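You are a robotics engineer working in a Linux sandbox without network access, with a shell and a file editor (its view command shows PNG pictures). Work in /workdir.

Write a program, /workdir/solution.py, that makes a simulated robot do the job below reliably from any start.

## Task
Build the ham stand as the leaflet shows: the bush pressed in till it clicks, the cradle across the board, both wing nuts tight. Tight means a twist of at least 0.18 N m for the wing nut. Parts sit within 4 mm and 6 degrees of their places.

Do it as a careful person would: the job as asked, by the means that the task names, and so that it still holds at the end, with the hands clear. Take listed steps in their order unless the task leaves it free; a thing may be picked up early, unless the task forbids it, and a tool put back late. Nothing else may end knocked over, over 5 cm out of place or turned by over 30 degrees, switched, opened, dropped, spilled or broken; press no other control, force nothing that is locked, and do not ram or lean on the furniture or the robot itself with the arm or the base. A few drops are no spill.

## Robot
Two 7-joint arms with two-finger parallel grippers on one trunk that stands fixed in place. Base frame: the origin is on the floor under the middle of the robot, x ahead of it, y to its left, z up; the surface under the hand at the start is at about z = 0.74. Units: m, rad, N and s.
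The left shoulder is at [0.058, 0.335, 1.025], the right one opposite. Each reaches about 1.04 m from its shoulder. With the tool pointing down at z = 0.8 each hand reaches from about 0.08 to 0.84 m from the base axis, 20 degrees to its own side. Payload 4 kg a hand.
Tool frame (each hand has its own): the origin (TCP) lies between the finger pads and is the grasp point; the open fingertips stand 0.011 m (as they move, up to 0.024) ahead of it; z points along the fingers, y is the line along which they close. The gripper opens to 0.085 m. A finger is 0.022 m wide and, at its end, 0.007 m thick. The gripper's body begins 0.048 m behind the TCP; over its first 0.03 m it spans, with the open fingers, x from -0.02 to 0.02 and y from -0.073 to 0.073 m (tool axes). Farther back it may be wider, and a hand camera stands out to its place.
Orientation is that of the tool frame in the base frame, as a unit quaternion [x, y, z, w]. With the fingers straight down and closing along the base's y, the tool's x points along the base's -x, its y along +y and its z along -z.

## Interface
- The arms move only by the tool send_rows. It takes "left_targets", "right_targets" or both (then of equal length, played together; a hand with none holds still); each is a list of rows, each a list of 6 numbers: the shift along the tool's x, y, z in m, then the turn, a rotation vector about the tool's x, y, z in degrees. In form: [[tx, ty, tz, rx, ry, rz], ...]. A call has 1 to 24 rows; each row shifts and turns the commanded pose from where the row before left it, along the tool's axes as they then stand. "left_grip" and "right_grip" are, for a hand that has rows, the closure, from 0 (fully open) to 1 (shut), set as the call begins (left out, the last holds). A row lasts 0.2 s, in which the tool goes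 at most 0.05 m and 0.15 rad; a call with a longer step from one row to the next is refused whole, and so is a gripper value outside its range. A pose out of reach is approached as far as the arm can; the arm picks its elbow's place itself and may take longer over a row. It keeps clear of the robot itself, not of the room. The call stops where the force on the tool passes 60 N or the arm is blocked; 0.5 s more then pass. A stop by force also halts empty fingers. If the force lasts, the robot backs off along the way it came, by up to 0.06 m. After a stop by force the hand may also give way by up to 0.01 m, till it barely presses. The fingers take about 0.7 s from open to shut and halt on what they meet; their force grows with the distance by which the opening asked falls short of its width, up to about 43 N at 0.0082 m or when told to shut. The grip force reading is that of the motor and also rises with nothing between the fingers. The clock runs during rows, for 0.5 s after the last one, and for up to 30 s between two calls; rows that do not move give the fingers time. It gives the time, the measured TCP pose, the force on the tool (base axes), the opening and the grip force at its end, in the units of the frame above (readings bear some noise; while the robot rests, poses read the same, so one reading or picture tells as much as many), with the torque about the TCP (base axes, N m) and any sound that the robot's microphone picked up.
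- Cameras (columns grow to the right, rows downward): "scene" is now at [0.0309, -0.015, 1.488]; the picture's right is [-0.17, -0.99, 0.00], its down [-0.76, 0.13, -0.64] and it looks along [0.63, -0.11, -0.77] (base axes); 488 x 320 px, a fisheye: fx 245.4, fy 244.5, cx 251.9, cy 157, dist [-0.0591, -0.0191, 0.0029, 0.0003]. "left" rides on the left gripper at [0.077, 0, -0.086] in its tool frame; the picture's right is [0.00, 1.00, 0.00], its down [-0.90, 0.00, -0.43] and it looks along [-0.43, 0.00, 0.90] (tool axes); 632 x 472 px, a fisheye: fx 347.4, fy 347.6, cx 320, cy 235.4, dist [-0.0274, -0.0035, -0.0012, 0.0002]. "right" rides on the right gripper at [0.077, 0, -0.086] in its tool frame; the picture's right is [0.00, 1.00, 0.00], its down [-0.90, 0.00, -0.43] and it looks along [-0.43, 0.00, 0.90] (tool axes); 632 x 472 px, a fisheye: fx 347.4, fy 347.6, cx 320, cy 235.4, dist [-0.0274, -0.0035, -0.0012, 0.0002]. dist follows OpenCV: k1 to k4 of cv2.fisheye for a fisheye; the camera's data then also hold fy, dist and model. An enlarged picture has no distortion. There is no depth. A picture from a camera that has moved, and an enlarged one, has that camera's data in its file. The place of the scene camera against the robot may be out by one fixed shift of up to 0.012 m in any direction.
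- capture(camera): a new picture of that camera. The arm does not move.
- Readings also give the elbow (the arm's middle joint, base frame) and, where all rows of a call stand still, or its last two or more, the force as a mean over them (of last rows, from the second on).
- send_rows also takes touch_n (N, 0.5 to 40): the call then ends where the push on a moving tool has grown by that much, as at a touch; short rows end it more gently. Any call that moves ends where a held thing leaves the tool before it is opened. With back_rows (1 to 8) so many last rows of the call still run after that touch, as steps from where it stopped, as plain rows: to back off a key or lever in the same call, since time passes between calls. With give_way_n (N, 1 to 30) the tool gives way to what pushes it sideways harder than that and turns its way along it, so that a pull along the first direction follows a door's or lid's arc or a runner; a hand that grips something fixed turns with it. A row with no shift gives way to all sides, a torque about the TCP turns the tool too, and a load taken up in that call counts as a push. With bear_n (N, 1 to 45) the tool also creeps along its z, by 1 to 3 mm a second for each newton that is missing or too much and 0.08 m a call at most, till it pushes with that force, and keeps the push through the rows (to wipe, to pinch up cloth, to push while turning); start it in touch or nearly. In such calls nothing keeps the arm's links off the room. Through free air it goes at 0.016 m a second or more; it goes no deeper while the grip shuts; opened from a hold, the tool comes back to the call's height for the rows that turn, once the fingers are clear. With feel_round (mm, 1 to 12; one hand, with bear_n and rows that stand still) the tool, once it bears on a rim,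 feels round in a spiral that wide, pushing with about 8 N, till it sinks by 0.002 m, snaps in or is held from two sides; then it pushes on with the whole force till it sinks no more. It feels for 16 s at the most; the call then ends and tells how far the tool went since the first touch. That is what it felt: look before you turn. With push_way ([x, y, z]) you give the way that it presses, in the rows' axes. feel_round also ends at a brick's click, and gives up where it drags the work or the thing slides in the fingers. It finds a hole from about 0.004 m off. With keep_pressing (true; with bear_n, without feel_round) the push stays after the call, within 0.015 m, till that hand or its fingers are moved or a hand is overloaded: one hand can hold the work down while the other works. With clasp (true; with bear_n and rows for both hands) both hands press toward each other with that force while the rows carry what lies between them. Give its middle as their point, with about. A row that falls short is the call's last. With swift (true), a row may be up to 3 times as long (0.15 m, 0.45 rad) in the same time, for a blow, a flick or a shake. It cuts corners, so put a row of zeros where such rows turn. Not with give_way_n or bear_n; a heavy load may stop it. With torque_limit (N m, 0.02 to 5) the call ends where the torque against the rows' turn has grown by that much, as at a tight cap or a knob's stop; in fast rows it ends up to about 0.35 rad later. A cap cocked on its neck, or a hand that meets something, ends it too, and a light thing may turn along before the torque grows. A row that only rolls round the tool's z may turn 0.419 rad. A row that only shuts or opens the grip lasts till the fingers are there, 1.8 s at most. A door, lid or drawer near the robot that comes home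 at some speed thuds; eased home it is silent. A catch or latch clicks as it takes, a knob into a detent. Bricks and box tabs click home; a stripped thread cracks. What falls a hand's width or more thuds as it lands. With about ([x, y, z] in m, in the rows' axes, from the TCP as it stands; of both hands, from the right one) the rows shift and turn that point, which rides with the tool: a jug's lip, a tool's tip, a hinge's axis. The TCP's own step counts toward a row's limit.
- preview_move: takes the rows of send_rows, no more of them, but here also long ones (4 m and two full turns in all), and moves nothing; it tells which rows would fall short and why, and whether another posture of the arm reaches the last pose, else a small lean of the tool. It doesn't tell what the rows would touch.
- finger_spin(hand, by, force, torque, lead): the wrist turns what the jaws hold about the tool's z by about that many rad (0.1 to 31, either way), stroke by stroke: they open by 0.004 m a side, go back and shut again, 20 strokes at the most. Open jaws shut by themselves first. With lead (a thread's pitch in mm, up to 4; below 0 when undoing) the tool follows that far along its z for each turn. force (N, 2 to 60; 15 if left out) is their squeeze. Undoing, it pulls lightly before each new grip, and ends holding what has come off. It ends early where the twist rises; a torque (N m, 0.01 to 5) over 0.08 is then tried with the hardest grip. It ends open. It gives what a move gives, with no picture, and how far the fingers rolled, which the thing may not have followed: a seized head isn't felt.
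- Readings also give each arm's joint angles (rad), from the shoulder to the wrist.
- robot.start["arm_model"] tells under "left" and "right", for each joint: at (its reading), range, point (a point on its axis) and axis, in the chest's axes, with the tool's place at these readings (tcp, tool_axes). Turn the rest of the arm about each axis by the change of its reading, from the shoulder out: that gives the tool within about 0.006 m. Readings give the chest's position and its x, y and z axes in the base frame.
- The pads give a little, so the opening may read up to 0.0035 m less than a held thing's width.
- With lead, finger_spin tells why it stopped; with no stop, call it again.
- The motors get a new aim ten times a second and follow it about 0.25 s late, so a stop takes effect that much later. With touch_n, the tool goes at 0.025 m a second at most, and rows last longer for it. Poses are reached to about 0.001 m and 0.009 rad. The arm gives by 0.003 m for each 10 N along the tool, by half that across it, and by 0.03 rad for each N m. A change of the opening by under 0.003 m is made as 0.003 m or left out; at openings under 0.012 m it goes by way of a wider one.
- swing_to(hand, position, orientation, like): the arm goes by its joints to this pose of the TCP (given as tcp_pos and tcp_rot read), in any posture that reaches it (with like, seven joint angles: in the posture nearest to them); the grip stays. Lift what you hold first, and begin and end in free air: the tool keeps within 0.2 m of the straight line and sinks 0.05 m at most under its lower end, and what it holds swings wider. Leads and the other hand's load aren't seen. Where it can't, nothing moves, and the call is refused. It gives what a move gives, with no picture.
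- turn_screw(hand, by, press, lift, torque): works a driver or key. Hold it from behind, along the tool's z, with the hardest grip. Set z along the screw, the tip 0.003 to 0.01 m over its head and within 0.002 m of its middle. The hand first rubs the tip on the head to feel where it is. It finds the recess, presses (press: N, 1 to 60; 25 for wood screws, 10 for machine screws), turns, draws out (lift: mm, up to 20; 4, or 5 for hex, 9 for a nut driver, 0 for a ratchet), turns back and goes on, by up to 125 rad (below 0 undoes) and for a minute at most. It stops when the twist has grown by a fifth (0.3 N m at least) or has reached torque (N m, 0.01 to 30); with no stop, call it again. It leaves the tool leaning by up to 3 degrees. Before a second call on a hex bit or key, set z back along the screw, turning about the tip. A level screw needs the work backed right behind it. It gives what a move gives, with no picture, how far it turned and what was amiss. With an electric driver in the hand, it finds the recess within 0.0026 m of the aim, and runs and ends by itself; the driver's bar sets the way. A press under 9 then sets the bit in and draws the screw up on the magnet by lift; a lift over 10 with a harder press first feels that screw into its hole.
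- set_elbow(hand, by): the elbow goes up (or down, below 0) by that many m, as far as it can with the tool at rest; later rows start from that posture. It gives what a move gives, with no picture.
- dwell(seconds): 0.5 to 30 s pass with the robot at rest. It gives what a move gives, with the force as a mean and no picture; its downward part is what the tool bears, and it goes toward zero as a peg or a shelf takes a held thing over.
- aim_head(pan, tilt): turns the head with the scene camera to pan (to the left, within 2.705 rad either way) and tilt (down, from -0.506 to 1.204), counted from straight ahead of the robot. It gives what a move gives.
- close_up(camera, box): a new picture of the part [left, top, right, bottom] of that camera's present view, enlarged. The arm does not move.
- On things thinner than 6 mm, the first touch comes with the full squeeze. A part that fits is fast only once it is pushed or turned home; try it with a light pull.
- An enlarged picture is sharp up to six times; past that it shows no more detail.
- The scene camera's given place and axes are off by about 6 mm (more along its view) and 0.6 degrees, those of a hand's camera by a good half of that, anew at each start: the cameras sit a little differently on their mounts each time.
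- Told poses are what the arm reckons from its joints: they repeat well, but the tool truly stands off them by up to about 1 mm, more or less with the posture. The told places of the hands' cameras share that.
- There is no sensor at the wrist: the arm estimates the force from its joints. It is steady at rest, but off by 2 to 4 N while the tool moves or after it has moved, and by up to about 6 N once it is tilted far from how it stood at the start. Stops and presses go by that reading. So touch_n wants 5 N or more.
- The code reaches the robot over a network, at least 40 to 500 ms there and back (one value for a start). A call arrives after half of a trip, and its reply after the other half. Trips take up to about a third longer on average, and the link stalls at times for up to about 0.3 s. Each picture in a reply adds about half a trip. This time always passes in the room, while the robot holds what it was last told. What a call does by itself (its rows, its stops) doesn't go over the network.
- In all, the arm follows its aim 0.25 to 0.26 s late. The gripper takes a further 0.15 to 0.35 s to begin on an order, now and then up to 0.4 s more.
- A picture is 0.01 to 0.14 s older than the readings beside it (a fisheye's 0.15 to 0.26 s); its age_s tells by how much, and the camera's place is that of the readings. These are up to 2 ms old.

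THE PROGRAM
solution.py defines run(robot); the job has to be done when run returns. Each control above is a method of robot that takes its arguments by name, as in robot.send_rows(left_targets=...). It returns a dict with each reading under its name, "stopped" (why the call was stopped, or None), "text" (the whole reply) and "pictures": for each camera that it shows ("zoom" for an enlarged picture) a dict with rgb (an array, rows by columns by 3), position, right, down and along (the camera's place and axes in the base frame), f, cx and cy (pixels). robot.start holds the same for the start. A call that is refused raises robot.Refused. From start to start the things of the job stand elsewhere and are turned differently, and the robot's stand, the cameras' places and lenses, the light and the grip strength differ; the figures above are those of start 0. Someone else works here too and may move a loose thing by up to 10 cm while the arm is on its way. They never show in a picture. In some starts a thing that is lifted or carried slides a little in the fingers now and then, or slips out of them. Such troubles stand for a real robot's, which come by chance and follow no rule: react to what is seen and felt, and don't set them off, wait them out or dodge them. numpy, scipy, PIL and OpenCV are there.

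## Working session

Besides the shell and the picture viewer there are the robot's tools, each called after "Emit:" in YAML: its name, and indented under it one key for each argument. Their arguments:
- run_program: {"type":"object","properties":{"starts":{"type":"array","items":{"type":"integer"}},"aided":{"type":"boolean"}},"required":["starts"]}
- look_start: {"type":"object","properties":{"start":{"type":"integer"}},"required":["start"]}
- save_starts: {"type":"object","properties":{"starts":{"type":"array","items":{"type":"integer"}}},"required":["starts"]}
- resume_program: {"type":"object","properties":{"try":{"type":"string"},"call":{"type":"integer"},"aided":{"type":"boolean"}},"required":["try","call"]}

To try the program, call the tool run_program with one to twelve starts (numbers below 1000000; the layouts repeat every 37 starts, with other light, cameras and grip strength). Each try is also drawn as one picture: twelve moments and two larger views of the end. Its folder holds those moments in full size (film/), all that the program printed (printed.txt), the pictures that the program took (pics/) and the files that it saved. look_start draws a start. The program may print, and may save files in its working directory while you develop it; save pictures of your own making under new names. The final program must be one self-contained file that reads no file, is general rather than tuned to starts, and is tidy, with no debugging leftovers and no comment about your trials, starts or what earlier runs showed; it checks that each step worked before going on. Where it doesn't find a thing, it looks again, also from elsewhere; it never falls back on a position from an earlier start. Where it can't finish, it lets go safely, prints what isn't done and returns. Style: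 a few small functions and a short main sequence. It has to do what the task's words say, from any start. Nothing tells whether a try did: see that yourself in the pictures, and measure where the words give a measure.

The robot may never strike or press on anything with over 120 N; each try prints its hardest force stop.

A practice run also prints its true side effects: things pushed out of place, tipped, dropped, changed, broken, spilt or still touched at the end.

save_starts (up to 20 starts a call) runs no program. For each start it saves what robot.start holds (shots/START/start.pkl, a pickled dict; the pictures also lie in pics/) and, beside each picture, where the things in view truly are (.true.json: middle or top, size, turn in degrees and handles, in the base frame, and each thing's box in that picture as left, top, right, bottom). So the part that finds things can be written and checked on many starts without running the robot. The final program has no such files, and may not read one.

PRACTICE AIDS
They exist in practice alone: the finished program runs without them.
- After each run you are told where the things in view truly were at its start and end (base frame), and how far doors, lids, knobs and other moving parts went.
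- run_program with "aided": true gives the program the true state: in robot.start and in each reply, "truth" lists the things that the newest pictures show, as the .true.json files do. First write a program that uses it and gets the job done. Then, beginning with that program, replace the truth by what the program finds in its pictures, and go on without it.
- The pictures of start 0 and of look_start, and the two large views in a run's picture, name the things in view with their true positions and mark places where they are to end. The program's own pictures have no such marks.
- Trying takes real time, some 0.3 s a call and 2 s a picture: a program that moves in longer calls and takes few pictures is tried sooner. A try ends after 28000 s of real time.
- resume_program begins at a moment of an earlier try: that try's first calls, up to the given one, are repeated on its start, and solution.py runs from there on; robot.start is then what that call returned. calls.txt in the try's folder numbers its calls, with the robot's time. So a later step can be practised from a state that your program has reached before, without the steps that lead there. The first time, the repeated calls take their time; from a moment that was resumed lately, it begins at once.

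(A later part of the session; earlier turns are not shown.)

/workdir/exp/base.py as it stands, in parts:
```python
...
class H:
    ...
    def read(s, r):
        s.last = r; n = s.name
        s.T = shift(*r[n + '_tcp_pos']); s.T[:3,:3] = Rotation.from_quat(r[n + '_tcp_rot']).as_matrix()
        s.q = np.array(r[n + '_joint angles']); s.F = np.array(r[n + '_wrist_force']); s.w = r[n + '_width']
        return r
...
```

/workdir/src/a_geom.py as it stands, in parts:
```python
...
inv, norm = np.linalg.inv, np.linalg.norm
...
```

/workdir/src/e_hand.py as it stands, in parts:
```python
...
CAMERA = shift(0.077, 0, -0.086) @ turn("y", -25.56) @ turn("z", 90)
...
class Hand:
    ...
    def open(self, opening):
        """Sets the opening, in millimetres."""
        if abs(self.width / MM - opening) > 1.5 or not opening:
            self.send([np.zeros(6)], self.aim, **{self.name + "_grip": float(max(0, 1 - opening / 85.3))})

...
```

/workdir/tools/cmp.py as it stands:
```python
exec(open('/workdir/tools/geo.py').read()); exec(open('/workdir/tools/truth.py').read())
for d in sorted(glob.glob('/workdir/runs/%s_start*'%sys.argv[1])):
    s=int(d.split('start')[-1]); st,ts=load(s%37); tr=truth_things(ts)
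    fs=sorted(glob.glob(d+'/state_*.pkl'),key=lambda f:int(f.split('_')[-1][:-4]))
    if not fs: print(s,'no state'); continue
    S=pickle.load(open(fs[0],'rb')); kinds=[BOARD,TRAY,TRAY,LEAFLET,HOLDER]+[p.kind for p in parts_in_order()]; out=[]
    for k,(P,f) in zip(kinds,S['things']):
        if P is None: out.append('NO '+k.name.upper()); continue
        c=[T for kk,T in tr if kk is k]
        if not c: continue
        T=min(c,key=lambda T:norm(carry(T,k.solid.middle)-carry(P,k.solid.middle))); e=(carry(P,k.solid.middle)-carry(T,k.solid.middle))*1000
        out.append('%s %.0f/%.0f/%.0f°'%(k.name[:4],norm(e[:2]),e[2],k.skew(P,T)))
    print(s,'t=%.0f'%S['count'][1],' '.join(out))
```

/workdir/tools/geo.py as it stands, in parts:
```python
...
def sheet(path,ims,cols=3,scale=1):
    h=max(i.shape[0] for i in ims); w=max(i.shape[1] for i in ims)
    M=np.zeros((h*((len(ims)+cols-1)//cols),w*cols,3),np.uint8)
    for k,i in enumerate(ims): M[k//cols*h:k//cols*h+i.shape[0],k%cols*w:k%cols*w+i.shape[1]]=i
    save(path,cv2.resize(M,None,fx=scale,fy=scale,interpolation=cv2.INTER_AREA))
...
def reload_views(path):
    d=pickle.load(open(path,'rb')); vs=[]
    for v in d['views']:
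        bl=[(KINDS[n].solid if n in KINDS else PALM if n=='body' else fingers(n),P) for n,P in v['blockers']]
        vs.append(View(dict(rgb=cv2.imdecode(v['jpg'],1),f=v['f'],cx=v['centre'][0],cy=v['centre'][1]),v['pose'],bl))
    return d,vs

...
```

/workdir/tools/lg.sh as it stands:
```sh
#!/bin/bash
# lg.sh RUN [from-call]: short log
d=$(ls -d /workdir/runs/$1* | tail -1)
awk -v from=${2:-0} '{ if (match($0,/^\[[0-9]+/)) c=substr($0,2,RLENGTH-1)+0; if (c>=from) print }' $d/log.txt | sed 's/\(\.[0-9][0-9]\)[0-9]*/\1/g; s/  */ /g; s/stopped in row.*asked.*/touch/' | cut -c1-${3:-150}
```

Emit:
run_program:
  starts: [3]
  aided: true

```text
start 3: the program ran to its end; ended at 353 s after 278 calls; force stops 0; side effects: ham cheek0 is still touched; picture: runs/014_start3/film.png
truly, at the start (base frame, m): ham stand board middle [0.675, 0.02, 0.753], turned -90.0 degrees; upright middle [0.626, 0.418, 0.752], turned -93.0 degrees; spacer sleeve middle [0.554, 0.273, 0.759], turned -93.0 degrees; upright middle [0.622, 0.332, 0.752], turned -93.0 degrees; spacer sleeve middle [0.684, 0.267, 0.759], turned -93.0 degrees; brace panel middle [0.603, -0.275, 0.758], turned 116.0 degrees; hoof saddle middle [0.723, -0.259, 0.757], turned -90.0 degrees; clamp bar middle [0.723, -0.327, 0.756], turned -90.0 degrees; hip cradle middle [0.723, -0.393, 0.783], turned -90.0 degrees; drip dish middle [0.603, -0.383, 0.754], turned 0.0 degrees; wing nut middle [0.52, -0.256, 0.754], turned -90.0 degrees; wing nut middle [0.522, -0.309, 0.751], turned 12.0 degrees; swivel bush middle [0.497, -0.363, 0.755], turned 63.0 degrees; green spares tray middle [0.638, -0.325, 0.751], turned -90.0 degrees; green parts tray middle [0.628, 0.354, 0.746], turned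 -93.0 degrees; ham stand leaflet middle [0.96, 0.025, 0.873], turned -96.0 degrees
truly, at the end (base frame, m): ham stand board middle [0.675, 0.02, 0.753], turned -90.0 degrees; upright middle [0.717, 0.202, 0.914], turned -90.0 degrees; spacer sleeve middle [0.554, 0.273, 0.759], turned -93.0 degrees; upright middle [0.622, 0.332, 0.752], turned -93.0 degrees; spacer sleeve middle [0.684, 0.267, 0.759], turned -93.0 degrees; brace panel middle [0.603, -0.275, 0.758], turned 143.0 degrees; hoof saddle middle [0.723, -0.259, 0.757], turned -90.0 degrees; clamp bar middle [0.723, -0.327, 0.756], turned -90.0 degrees; hip cradle middle [0.675, -0.105, 0.797], turned -90.0 degrees; drip dish middle [0.675, 0.028, 0.771], turned -90.0 degrees; wing nut middle [0.52, -0.256, 0.754], turned -90.0 degrees; wing nut middle [0.524, -0.308, 0.751], turned 12.0 degrees; swivel bush middle [0.675, -0.105, 0.765], turned 86.0 degrees; green parts tray middle [0.628, 0.354, 0.746], turned -93.0 degrees; ham stand leaflet middle [0.96, 0.025, 0.873], turned -96.0 degrees; green spares tray middle [0.638, -0.325, 0.751], turned -90.0 degrees
```

```bash
cd /workdir && python3 tools/cmp.py 014; tools/lg.sh 014 116 | grep -v "^left\|^right\|^chest\|^head\|^$" | tail -70
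```

```text
3 t=122 boar 7/0/1° tray 2/-0/0° tray 1/-0/0° NO HOLDER dish 1/1/0° bush 1/1/0° crad 1/-1/0° upri 1/-1/0° upri 1/-0/0° brac 1/-0/0° sadd 0/-1/0° slee 2/0/2° slee 1/-0/6° bar 1/-0/0° wing 1/0/0° wing 1/-0/0°
[124 155s] v052 board board match 0.93 moved [-3.82 6.37 0.67] [-0.02 0.01 -0.85] at [674.5 20.4 767.7]
[127 157s] v053 load dish match 0.68 moved [0.37 0.16 0.88] [-0.49 0.06 0.11] at [674.9 30.1 781. ]
[129 160s] peck 0 0 5.50 [-1.6 0.8 -1.2] touch
[132 164s] peck 1.10 0.00 5.38 [-0.4 0.2 0. ] touch
[135 167s] peck 0.55 0.95 5.70 [-1.5 0.1 -2.3] touch
[138 170s] peck -0.55 0.95 5.18 [-2.3 1.7 -2.7] touch
[141 174s] peck -1.10 0.00 5.51 [-2.2 1.9 -2.2] touch
[144 177s] peck -0.55 -0.95 4.75 [-1.4 0.2 -1. ] touch
[147 180s] peck 0.55 -0.95 6.12 [-0.7 0.7 1. ] touch
[150 184s] peck 2.10 0.00 5.21 [-0.6 0.2 -1. ] touch
[153 187s] peck 1.70 1.23 5.20 [-0.2 -0.5 -0.2] touch
[156 193s] peck 0.65 2.00 -0.70 [-1. 1.2 -0.9] touch
[157 193s] down -1.02 [-1.3 0.7 1.1] None
[165 202s] v054 measure dish match 0.66 moved [-0.64 -2.15 0.12] [0.27 0.18 0.02] at [674.3 30. 760.3]
[165 202s] seated dish [-0.23 -0.46 -0.9 0.03 -0.01 0.35]
[165 202s] STATE bush
[165 202s] plan bush right 30 292 True 0.02
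[173 220s] v055 measure bush match 0.94 moved [1.1 0.17 0.14] [-0. -0.01 2.3 ] at [ 496.7 -362.9 744.5]
[185 234s] v056 board board match 0.90 moved [ 0.48 -0.18 0. ] [ 0.03 0.04 -0.16] at [675. 20.3 767.7]
[188 237s] v057 load bush match 0.95 moved [ 0.3 -0.39 1.1 ] [-0.38 -0.26 0. ] at [ 674. -105.6 780.2]
[190 240s] peck 0 0 13.54 [-1.5 -0.3 -3.5] touch
[193 244s] peck 1.10 0.00 12.84 [-1.5 0.3 -1.9] touch
[196 247s] peck 0.55 0.95 13.84 [-1.3 1.7 -0.5] touch
[199 250s] peck -0.55 0.95 14.15 [-2. -1. -1.9] touch
[202 253s] peck -1.10 0.00 13.74 [-1.1 -1.2 0.2] touch
[205 257s] peck -0.55 -0.95 6.64 [ 1. 1.5 -0.6] None
[206 258s] down 0.94 [ 0.5 -0.8 4.7] None
[212 268s] SOUND ['heard: snap']
[212 268s] press 15 [-0.13 0.74 -1.56] [-5.1 0.2 15.6] None .05, -0.04, 0.93, 0.03, 1.15, 1.72]
heard: snap
[213 269s] after [ -0.53 -0.46 -10.76]
[221 276s] v058 measure bush match 0.94 moved [ 0.2 0.89 -1. ] [-0.16 0.41 -0.46] at [ 674.4 -104.8 753.6]
[221 276s] seated bush [-0.28 -0.11 -0.06 -0.02 -0.05 -0.75]
[221 276s] STATE cradle
[221 276s] plan cradle right 22 195 True 0.05
[230 290s] v059 measure cradle match 0.65 moved [-0.98 0.75 0.31] [-0.01 -0.01 -0.41] at [ 721.6 -392.6 744. ]
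[242 304s] v060 bearer bush match 0.94 moved [-0.23 0. 0.58] [-0.07 -0.01 -0. ] at [ 674.2 -104.9 754.2]
[245 307s] v061 load cradle match 0.93 moved [-0.52 0.12 -0.84] [ 0.05 0.05 -0.12] at [ 673. -104.5 788.7]
[247 310s] peck 0 0 12.68 [-2.2 1.1 0.3] touch
[248 311s] down 12.48 [-1.6 1.9 -0.6] touch
[256 318s] v062 measure cradle match 0.68 moved [ 0.56 -0.26 -13.68] [ 0.12 -0.29 -0.11] at [ 673.7 -104.6 759. ]
[256 318s] seated cradle [-0.43 0.25 -1.2 -0.02 -0.1 -0.12]
[256 318s] STATE upright
[256 318s] plan upright left 56 211 True 89.95
[265 332s] v063 measure upright match 0.87 moved [-0.21 -1.54 0.32] [-0.01 0.01 0.17] at [509.1 423. 751.8]
[278 352s] v064 board board match 0.00 moved [0. 0. 0.] [ 0. -0. -0.] at [675. 20.3 767.7]
[278 352s] Traceback (most recent call last):
 File "solution.py", line 1430, in run
 fit_part(bench, thing)
 ~~~~~~~~^^^^^^^^^^^^^^
 File "solution.py", line 1233, in fit_part
 return seat_part(bench, hand, thing, goal)
 File "solution.py", line 1200, in seat_part
 seat = find_seat(bench, hand, thing) @ twin
 ~~~~~~~~~^^^^^^^^^^^^^^^^^^^^
 File "solution.py", line 1133, in find_seat
 raise Trouble("the board is not where it was")
<run_path>.Trouble: the board is not where it was
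```

View /workdir/runs/014_start3/film.png

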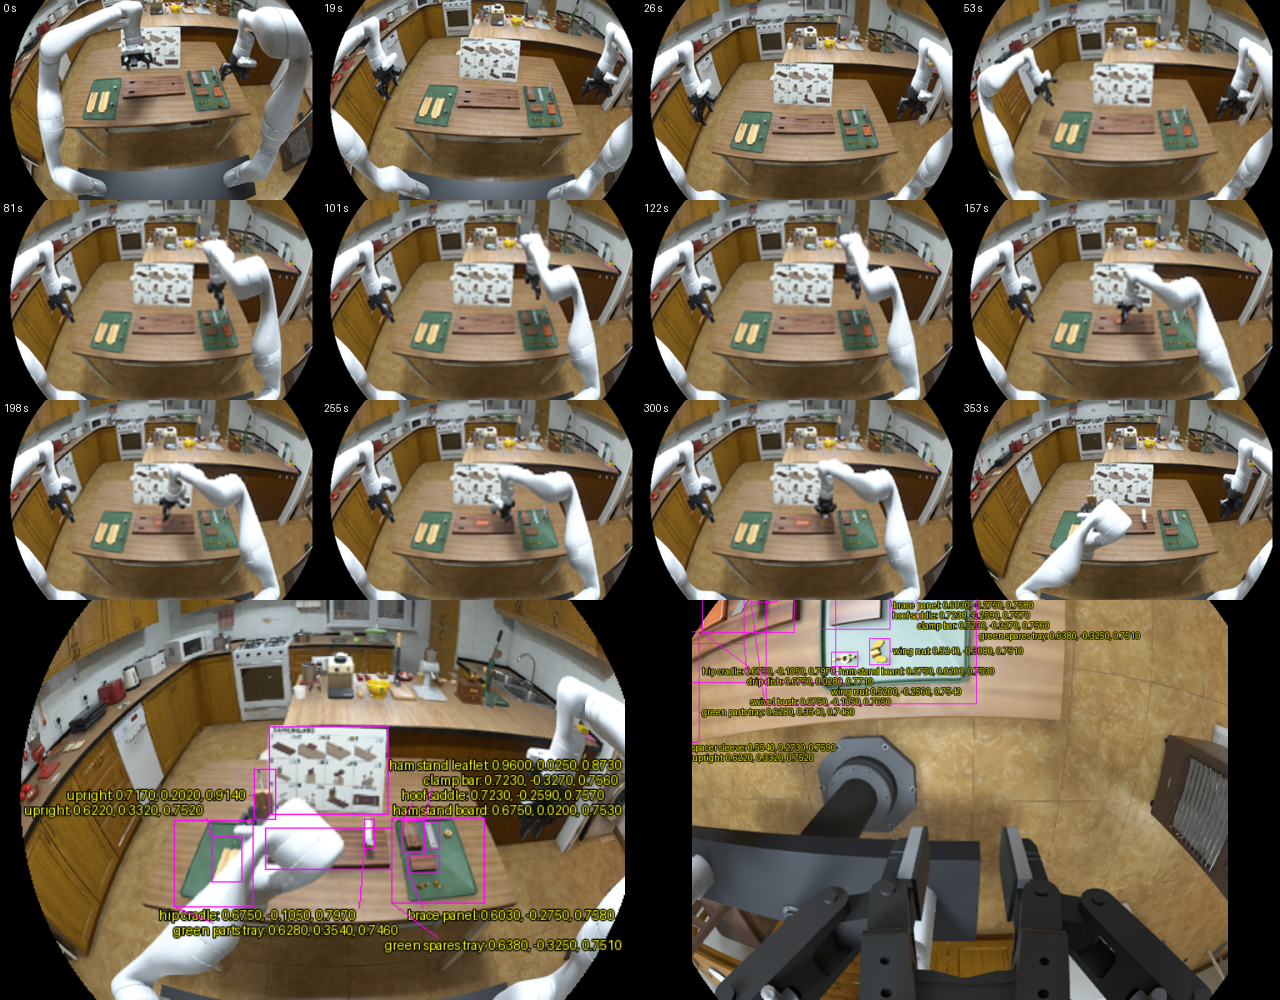

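```bash
cd /workdir && python3 - <<'E'
exec(open('tools/geo.py').read())
ims=[cv2.imread('runs/014_start3/%s.jpg'%n)[...,::-1] for n in ('v064_board','v063_measure','v059_measure')]
D,vs=reload_views('runs/014_start3/v064.pkl'); print(np.round(vs[0].pose@inv(CAMERA),3))
sheet('view/a.png',ims,1,0.7)
E
```

```text
[[ 0.002 -0.005  1.     0.703]
 [-0.001 -1.    -0.005  0.109]
 [ 1.    -0.001 -0.002  0.894]
 [ 0.     0.     0.     1.   ]]
```

View /workdir/view/a.png

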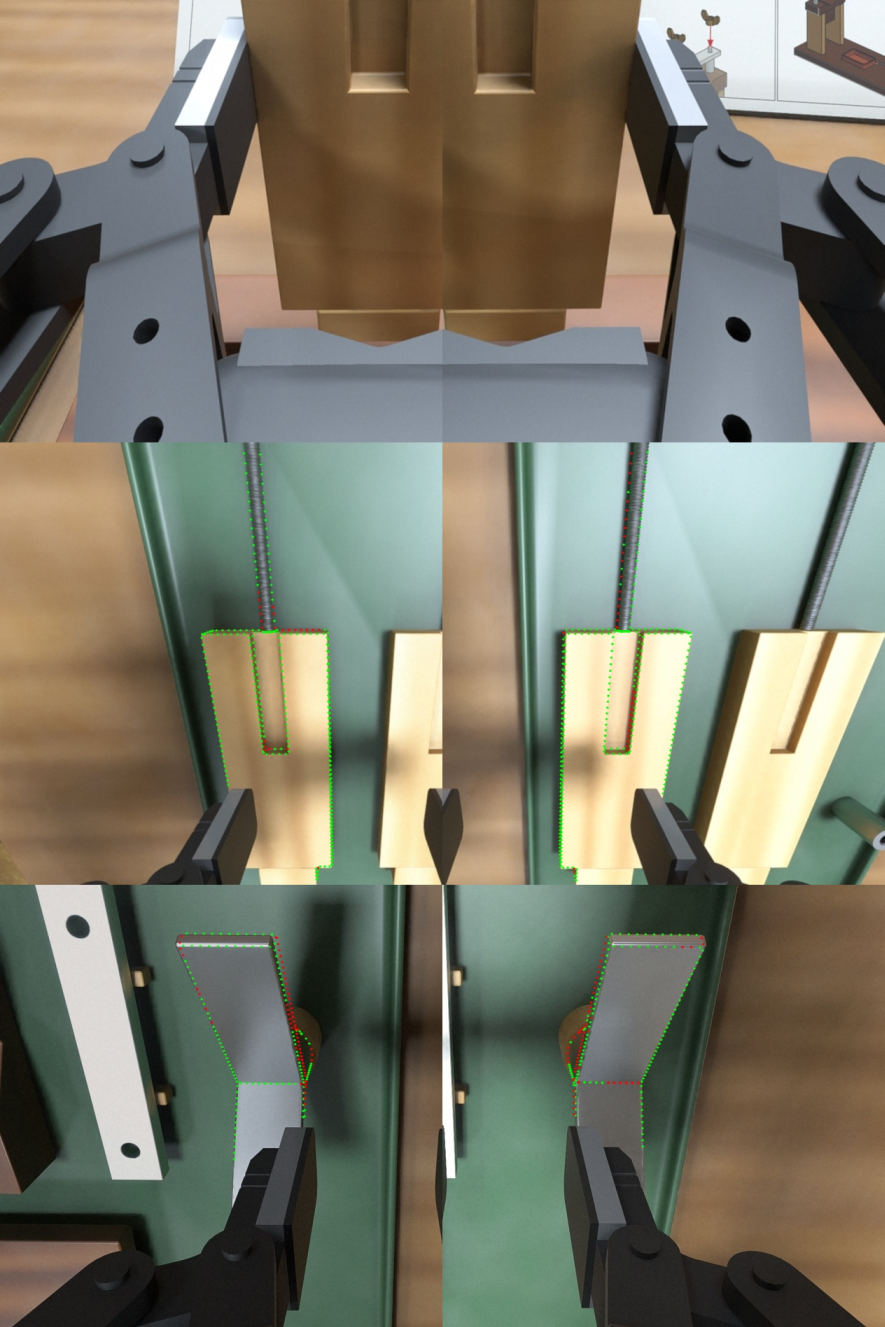

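```bash
cd /workdir && ls && wc -l src/*.py && cat src/a_geom.py src/b_parts.py
```

```text
__pycache__
exp
pics
runs
shots
solution.py
src
start0
tools
view
  199 src/a_geom.py
  146 src/b_parts.py
  225 src/c_fit.py
   73 src/d_arm.py
  216 src/e_hand.py
   78 src/f_plan.py
   44 src/g_bench.py
  253 src/h_skills.py
  128 src/i_survey.py
 1362 total
"""Builds the ham stand of the leaflet with two arms.

Every part is a small solid model. The hand cameras find a part by matching the model's edges,
once before it is taken and again in the fingers, and each fit is felt and then looked at.
Lengths are metres, except in the part drawings, which are millimetres.
"""
from functools import cached_property, lru_cache
from itertools import product

import cv2
import numpy as np
from scipy import ndimage
from scipy.spatial.transform import Rotation

MM = 0.001
UP = np.array([0.0, 0.0, 1.0])
inv, norm = np.linalg.inv, np.linalg.norm


# ---------------------------------------------------------------- poses

def shift(x=0.0, y=0.0, z=0.0):
    T = np.eye(4)
    T[:3, 3] = x, y, z
    return T


def turn(axis, degrees):
    """A rotation about 'x', 'y', 'z' or a vector."""
    axis = np.eye(3)["xyz".index(axis)] if isinstance(axis, str) else axis / norm(axis)
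    return twist(np.r_[0, 0, 0, axis * np.radians(degrees)])


def twist(six):
    T = shift(*six[:3])
    T[:3, :3] = cv2.Rodrigues(np.array(six[3:], float))[0]
    return T


def untwist(T):
    return np.r_[T[:3, 3], Rotation.from_matrix(T[:3, :3]).as_rotvec()]


def carry(T, points):
    """Points moved by a pose, or by each of several poses."""
    return np.asarray(points) @ np.swapaxes(T[..., :3, :3], -1, -2) + (spot(T)[:, None] if T.ndim > 2 else spot(T))


def spot(T):
    return T[..., :3, 3]


def at(point, T):
    """The orientation of T at another point."""
    moved = T.copy()
    moved[:3, 3] = point
    return moved


def raised(T, height):
    return shift(z=height) @ T


def angle(a, b):
    return np.degrees(np.arccos(np.clip(a @ b / norm(a) / norm(b), -1, 1)))


def swivel(A, B):
    """The angle between two orientations, in degrees."""
    return np.degrees(np.arccos(np.clip((np.sum(A[:3, :3] * B[:3, :3]) - 1) / 2, -1, 1)))


def between(A, B, part):
    return at(spot(A) + part * (spot(B) - spot(A)), A @ twist(part * untwist(inv(A) @ B)))


def thinned(rows, count):
    return rows[np.linspace(0, len(rows) - 1, count).astype(int)]


def heading(vector):
    return np.degrees(np.arctan2(vector[1], vector[0]))


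# ---------------------------------------------------------------- solids

class Prism:
    """A convex outline drawn out along an axis, added to a solid or cut from it."""

    def __init__(self, outline, low, high, axis="z", cut=False, taper=1.0):
        outline = np.array(outline, float)
        middle = outline.mean(0)
        order = {"z": [0, 1, 2], "x": [2, 0, 1], "y": [0, 2, 1]}[axis]
        ends = [(outline, low), (middle + (outline - middle) * taper, high)]
        self.rings = [np.c_[ring, np.full(len(ring), level)][:, order] * MM for ring, level in ends]
        a, b = self.rings
        along = np.eye(3)["xyz".index(axis)]
        normals = np.vstack([np.cross(np.roll(a, -1, 0) - a, b - a), along, along])
        anchors = np.vstack([a, a[0], b[0]])
        outward = np.sign(np.sum(normals * (anchors - np.vstack([a, b]).mean(0)), 1))
        self.normals = normals * (outward / norm(normals, axis=1))[:, None]
        self.offsets = np.sum(self.normals * anchors, 1)
        self.bounds = np.vstack([a, b]).min(0), np.vstack([a, b]).max(0)
        self.cut = cut

    def holds(self, points):
        near = np.all((points >= self.bounds[0]) & (points <= self.bounds[1]), 1)
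        near[near] = np.all(points[near] @ self.normals.T <= self.offsets, 1)
        return near

    def lines(self):
        """Each edge as its two ends and, where it only is a facet of a round face, that face's normal."""
        a, b = self.rings
        for i in range(len(a)):
            yield a[i - 1], a[i], np.zeros(3)
            yield b[i - 1], b[i], np.zeros(3)
            before, after = self.normals[(i - 1) % len(a)], self.normals[i]
            yield a[i], b[i], (before + after) / 2 if angle(before, after) < 20 else np.zeros(3)


def box(x, y, low, high, middle=(0, 0), corner=0, **more):
    arc = np.radians(np.linspace(0, 90, 7) if corner else [45])
    outline = [(middle[0] + sx * (x / 2 - corner) + corner * np.cos(a + k * np.pi / 2),
                middle[1] + sy * (y / 2 - corner) + corner * np.sin(a + k * np.pi / 2))
               for k, (sx, sy) in enumerate([(1, 1), (-1, 1), (-1, -1), (1, -1)]) for a in arc]
    return Prism(outline, low, high, **more)


def rod(diameter, low, high, middle=(0, 0), **more):
    a = np.radians(np.arange(0, 360, 12))
    return Prism(np.c_[np.cos(a), np.sin(a)] * diameter / 2 + middle, low, high, **more)


def bore(diameter, mouth, low, high):
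    """A hole with both mouths chamfered."""
    depth = (mouth - diameter) / 2
    return [rod(diameter, low - 1, high + 1, cut=True),
            rod(mouth, high + 0.01, high - depth, cut=True, taper=diameter / mouth),
            rod(mouth, low - 0.01, low + depth, cut=True, taper=diameter / mouth)]


def mirrored(outline):
    return [outline, [(-a, b) for a, b in outline]]


class Solid:
    """Prisms joined and cut in their order, with points strewn along the edges that result."""

    def __init__(self, prisms, spacing):
        self.prisms = prisms
        rows = []
        for prism in prisms:
            for a, b, normal in prism.lines():
                count = max(1, round(norm(b - a) / (spacing * MM)))
                rows += [(a + (b - a) * (i + 0.5) / count, (b - a) / norm(b - a), normal) for i in range(count)]
        points, tangents, normals = (np.array(column) for column in zip(*rows))
        u = np.cross(tangents, [0.31, 0.53, 0.79])
        u /= norm(u, axis=1)[:, None]
        ring = np.radians(np.arange(2, 360, 5))[:, None, None]
        around = points + 0.1 * MM * (np.cos(ring) * u + np.sin(ring) * np.cross(tangents, u))
        filled = self.holds(around).sum(0)
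        on_skin = (filled > 4) & (filled < 68)
        keep = on_skin & (normals.any(1) | (np.abs(filled - 36) > 7))
        self.points, self.tangents, self.normals = points[keep], tangents[keep], normals[keep]
        self.low, self.high = self.points.min(0), self.points.max(0)
        self.middle, self.size = (self.low + self.high) / 2, norm(self.high - self.low)

    def holds(self, points):
        flat = points.reshape(-1, 3)
        inside = np.zeros(len(flat), bool)
        for prism in self.prisms:
            inside[prism.holds(flat)] = not prism.cut
        return inside.reshape(points.shape[:-1])

    def skin(self, step):
        """Points all over the surface, at most a step apart."""
        ticks = [np.linspace(a + 1e-5, b - 1e-5, int((b - a) / step) + 2) for a, b in zip(self.low, self.high)]
        grid = np.stack(np.meshgrid(*ticks, indexing="ij"), -1)
        inside = self.holds(grid)
        return np.vstack([grid[inside & ~ndimage.binary_erosion(inside)], self.points])

    def hides(self, points, eye):
        """Which points the solid hides from the eye, all in its own frame."""
        way = (eye - points) / norm(eye - points, axis=1)[:, None]
        with np.errstate(divide="ignore", invalid="ignore"):
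            ends = np.sort([(self.low - points) / way, (self.high - points) / way], 0)
        first, last = np.maximum(ends[0].max(1), 0), np.minimum(ends[1].min(1), norm(eye - points, axis=1))
        hidden = first < last
        steps = first[hidden] + 0.5 * MM + np.linspace(0, 1, 40)[:, None] ** 1.5 * (last - first)[hidden]
        hidden[hidden] = self.holds(points[hidden] + steps[..., None] * way[hidden]).any(0)
        return hidden

    def seen_from(self, eye):
        """The points and tangents of the edges and outlines that show from the eye, in its own frame."""
        way = (eye - self.points) / norm(eye - self.points, axis=1)[:, None]
        across = norm(np.cross(way, self.tangents), axis=1)
        keep = (np.abs(np.sum(way * self.normals, 1)) <= 0.105 * across) & (across > 0.3)
        keep[keep] = ~self.hides(self.points[keep] + 0.15 * MM * self.normals[keep], eye)
        return self.points[keep], self.tangents[keep]


# ---------------------------------------------------------------- the gripper's shape

def fingertip(width):
    """How far the fingertips stand ahead of the TCP at an opening."""
    return -0.033 + np.sqrt(0.057 ** 2 - (width / 2 - 0.006) ** 2)


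@lru_cache(None)
def fingers(opening):
    """The fingers' outer bounds, in the tool frame, at an opening in millimetres."""
    tip, inner = fingertip(opening * MM) / MM, opening / 2
    links = [(22, inner, inner + 7, tip - 10, tip), (22, inner, inner + 15, tip - 38, tip - 10),
             (38, min(inner, 10), inner + 36, -60, tip - 38)]
    return Solid([box(x, b - a, low, high, (0, side * (a + b) / 2)) for x, a, b, low, high in links
                  for side in (1, -1)], 4)


def pad_sides(opening):
    """The narrow sides of the two pads that face the hand's camera."""
    tip, inner = fingertip(opening * MM) / MM, opening / 2 + 1.64 - 0.0057 * opening
    return Solid([box(0.4, 4.94, tip - 38.7, tip - 5.25, (10.8, side * (inner + 2.47))) for side in (1, -1)], 1)


PALM = Solid([box(40, 146, -78, -48)], 30)
BODY = Solid(PALM.prisms + [rod(76, -140, -78), rod(94, -360, -140), box(55, 30, -120, -80, (67.5, 0)),
                            box(50, 100, -175, -145, (55, 0))], 30)
BODY_SKIN = BODY.points[::3]


# ---------------------------------------------------------------- the parts

FIRM = [(0, 8), (0, 14)]
FINE = [(side, bite) for side in (-6, 0, 6) for bite in (2.5, 4.5, 7, 11)]
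STANDING, UPSIDE_DOWN = np.eye(4), turn("x", 180)
ON_SIDE, ON_BACK, ON_FRONT = turn("x", 90), turn("y", -90), turn("y", 90)


class Kind:
    """A sort of thing: its shape, the turns that leave it the same, the ways it can lie and be pinched.

    A pinch is a point, the line along which the jaws close, the width there and how little it is liked.
    A hold is where that point comes on the pads: how far to the side and how far behind the tips.
    The depth is how far the part slides to reach its seat, and the lean how far the hand may well tilt for that.
    """

    def __init__(self, name, tint, prisms, spacing, fold=2, flips=False, rests=(STANDING,), pinches=(), holds=FINE,
                 depth=0, lean=30):
        self.name, self.tint, self.solid, self.lean = name, tint, Solid(prisms, spacing), lean
        self.pinches, self.holds, self.depth, self.fold, self.flips = pinches, holds, depth * MM, fold, flips
        flip = shift(*self.solid.middle) @ UPSIDE_DOWN @ shift(*-self.solid.middle)
        self.twins = np.array([turn("z", 360 * k / fold) @ side for k in range(fold)
                               for side in [STANDING, flip][:1 + flips]])
        self.rests = [self.laid(rest) for rest in rests]

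    def laid(self, rest):
        """The pose in which the part lies that way round with its middle over the origin."""
        x, y, _ = carry(rest, self.solid.middle)
        return shift(-x, -y, -carry(rest, self.solid.points)[:, 2].min()) @ rest

    def lays(self, step):
        """Every way to lie over the origin, turned in steps of so many degrees."""
        spans = [360 / self.fold if abs(rest[2, 2]) > 0.9 else 180 if self.flips else 360 for rest in self.rests]
        return [turn("z", yaw) @ rest for rest, span in zip(self.rests, spans) for yaw in np.arange(0, span, step)]

    def lookalikes(self, T):
        """The pose and those, turned over or end for end, in which the part could lie there as well."""
        poses = [T]
        for axis in "xyz":
            other = T @ shift(*self.solid.middle) @ turn(axis, 180) @ shift(*-self.solid.middle)
            lies = min(angle(other[2, :3], (rest @ twin)[2, :3]) for rest in self.rests for twin in self.twins) < 25
            if lies and all(self.skew(other, pose) > 25 for pose in poses):
                poses.append(other)
        return poses

    def top(self, T):
        """Some points on the faces that lie uppermost in a pose."""
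        points = carry(T, thinned(self.skin[:-len(self.solid.points)], 300))
        return thinned(points[~self.solid.holds(carry(inv(T), points + 2 * MM * UP))
                              & (points[:, 2] > points[:, 2].min() + MM)], 24)

    def skew(self, A, B):
        """The angle between two poses of the part, as far as it shows."""
        return angle(A[:3, 2], B[:3, 2]) if self.fold > 2 and not self.flips else min(swivel(A @ S, B) for S in self.twins)

    @cached_property
    def skin(self):
        return self.solid.skin(max(1.5 * MM, self.solid.size / 200))

    @cached_property
    def grips(self):
        """The ways to hold the part: tool poses in its frame, the widths held and how little each is liked."""
        found, points = [], self.solid.skin(4 * MM)
        for point, line, width, dislike in self.pinches:
            line = np.array(line) / norm(line)
            square = Rotation.align_vectors([line], [[0, 1, 0]])[0].as_rotvec()
            for roll, flip, (side, bite) in product(range(0, 360, 15), (0, 180), self.holds):
                G = shift(*np.array(point) * MM) @ twist(np.r_[0, 0, 0, square]) @ turn("y", roll) @ turn("z", flip)
                G = G @ shift(side * MM, 0, bite * MM - fingertip(width * MM))
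                local = carry(inv(G), points)
                if not any(s.holds(local).any() for s in (fingers(width + 1), fingers(opening_for(width)), BODY)):
                    found.append((G, width, dislike + abs(side) / 12 + 3 / bite))
        return [np.array(column) for column in zip(*found)]


def opening_for(width):
    return min(width + 9, 85)


X, Y, Z = np.eye(3)
WOOD, CLAY, BRASS = (0.02, 0.45, -0.45, 0.1), (0.3, 1, -0.6, 0.1), (-0.05, 0.5, -3, -0.5)
STEEL, PAPER, GREEN = (-0.08, 0.08, -0.12, 0.15), (-0.1, 0.2, -0.3, 0.15), (-0.7, -0.05, -0.5, 0.1)
WING = [(6, 1.8), (14.8, 5.3), (18.8, 11.8), (17.9, 19.6), (12.2, 19.5), (6, 10)]
CRADLE_ARM = [(0, 42), (51.8, 76), (54, 72.6), (0, 37.2)]

BOARD = Kind("board", WOOD, [box(150, 380, -27, 0), box(60, 90, -6.5, 0.01, (0, 10), cut=True),
                       rod(17.4, -19, 0.01, (0, -125), cut=True)]
             + [box(17.3, 37.3, -17.3, 0.01, (x, 135), cut=True) for x in (-42, 42)], 3, fold=1)
TRAY = Kind("tray", GREEN, [box(329.5, 224.5, 0, 12, corner=16), box(323, 218, 12.01, 4.2, corner=13, cut=True, taper=0.98)], 6)
LEAFLET = Kind("leaflet", PAPER, [Prism([(-96, 0), (-92, 0), (42, 265), (38, 265)], -210, 210, "y")], 8, fold=1)
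HOLDER = Kind("holder", WOOD, [rod(26, 0, 18), rod(11.6, 1, 18.01, cut=True)], 2, fold=12)
DISH = Kind("dish", CLAY, [box(56.4, 86.4, 0, 20.3, corner=8), box(51.2, 81.3, 20, 20.31, corner=8, cut=True)], 2,
            pinches=[((0, 0, 16), X, 56, 0)], holds=FINE, depth=6.5)
BUSH = Kind("bush", BRASS, [rod(16, 0, 14), rod(30, 14, 23), *bore(10.6, 12.85, 0, 23)], 2, fold=12,
            rests=(STANDING, UPSIDE_DOWN), pinches=[((0, 0, 19.5), X, 30, 0)], depth=14)
CRADLE = Kind("cradle", STEEL, [rod(10, 0, 17), rod(22, 17, 40)]
              + [Prism(arm, -11, 11, axis="y") for arm in mirrored(CRADLE_ARM)], 2, rests=(STANDING, ON_SIDE),
              pinches=[((0, 0, 36), Y, 22, 0), ((0, 0, 26), X, 22, 1), ((38, 0, 64.5), (-34, 0, 52), 4, 3)], depth=17)
UPRIGHT = Kind("upright", WOOD, [box(16, 36, 0, 16), box(16, 56, 16, 156), rod(6, 156, 232, (-3, 0)),
                           box(6.02, 13.5, 96, 156.01, (5, 0), cut=True)], 3, fold=1,
               rests=(STANDING, ON_BACK, ON_FRONT), holds=FIRM, depth=16, lean=60,
               pinches=[((x, 0, z), Y, 56, abs(z - 90) / 40) for x in (0, 4, -4) for z in (70, 100, 130)]
               + [((0, y, z), X, 16, abs(z - 90) / 40) for y in (-12, 12) for z in (80, 110, 140)])
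BRACE = Kind("brace", WOOD, [box(79, 12, 0, 58)], 2, flips=True, rests=(STANDING, ON_SIDE), depth=60, lean=22,
             pinches=[((0, 0, 50), Y, 12, 0), ((0, 0, 40), X, 79, 1), ((0, 0, 29), Z, 58, 1)], holds=FINE)
SADDLE = Kind("saddle", WOOD, [box(120, 50, 0, 26), Prism([(-27.52, 26.01), (0, 10), (27.52, 26.01)], -25.01, 25.01, "y", cut=True)]
              + [rod(7.4, -0.01, 26.01, (x, 0), cut=True) for x in (-45, 45)], 2,
              pinches=[((0, 0, 9), Y, 50, 0)], depth=76)
SLEEVE = Kind("sleeve", STEEL, [rod(15, 0, 30), *bore(6.9, 8.6, 0, 30)], 1.5, fold=12, flips=True, rests=(STANDING, ON_SIDE),
              pinches=[((0, 0, 22), X, 15, 0), ((0, 0, 15), X, 15, 0.5)], depth=50)
BAR = Kind("bar", STEEL, [box(120, 22, 0, 8)] + [rod(7.8, -0.01, 8.01, (x, 0), cut=True) for x in (-45, 45)], 2, flips=True,
           pinches=[((0, 0, 4), Y, 22, 0)], depth=20)
NUT = Kind("wing nut", BRASS, [rod(15, 0, 11)] + [Prism(wing, -1.9, 1.9, axis="y") for wing in mirrored(WING)]
           + bore(6.6, 8.4, 0, 11), 1, rests=(STANDING, ON_SIDE), depth=12, lean=12,
           pinches=[((0, 0, 8), Y, 15, 0), ((0, 0, 15), X, 37, 1), ((0, 0, 9), Z, 19, 2)])
```

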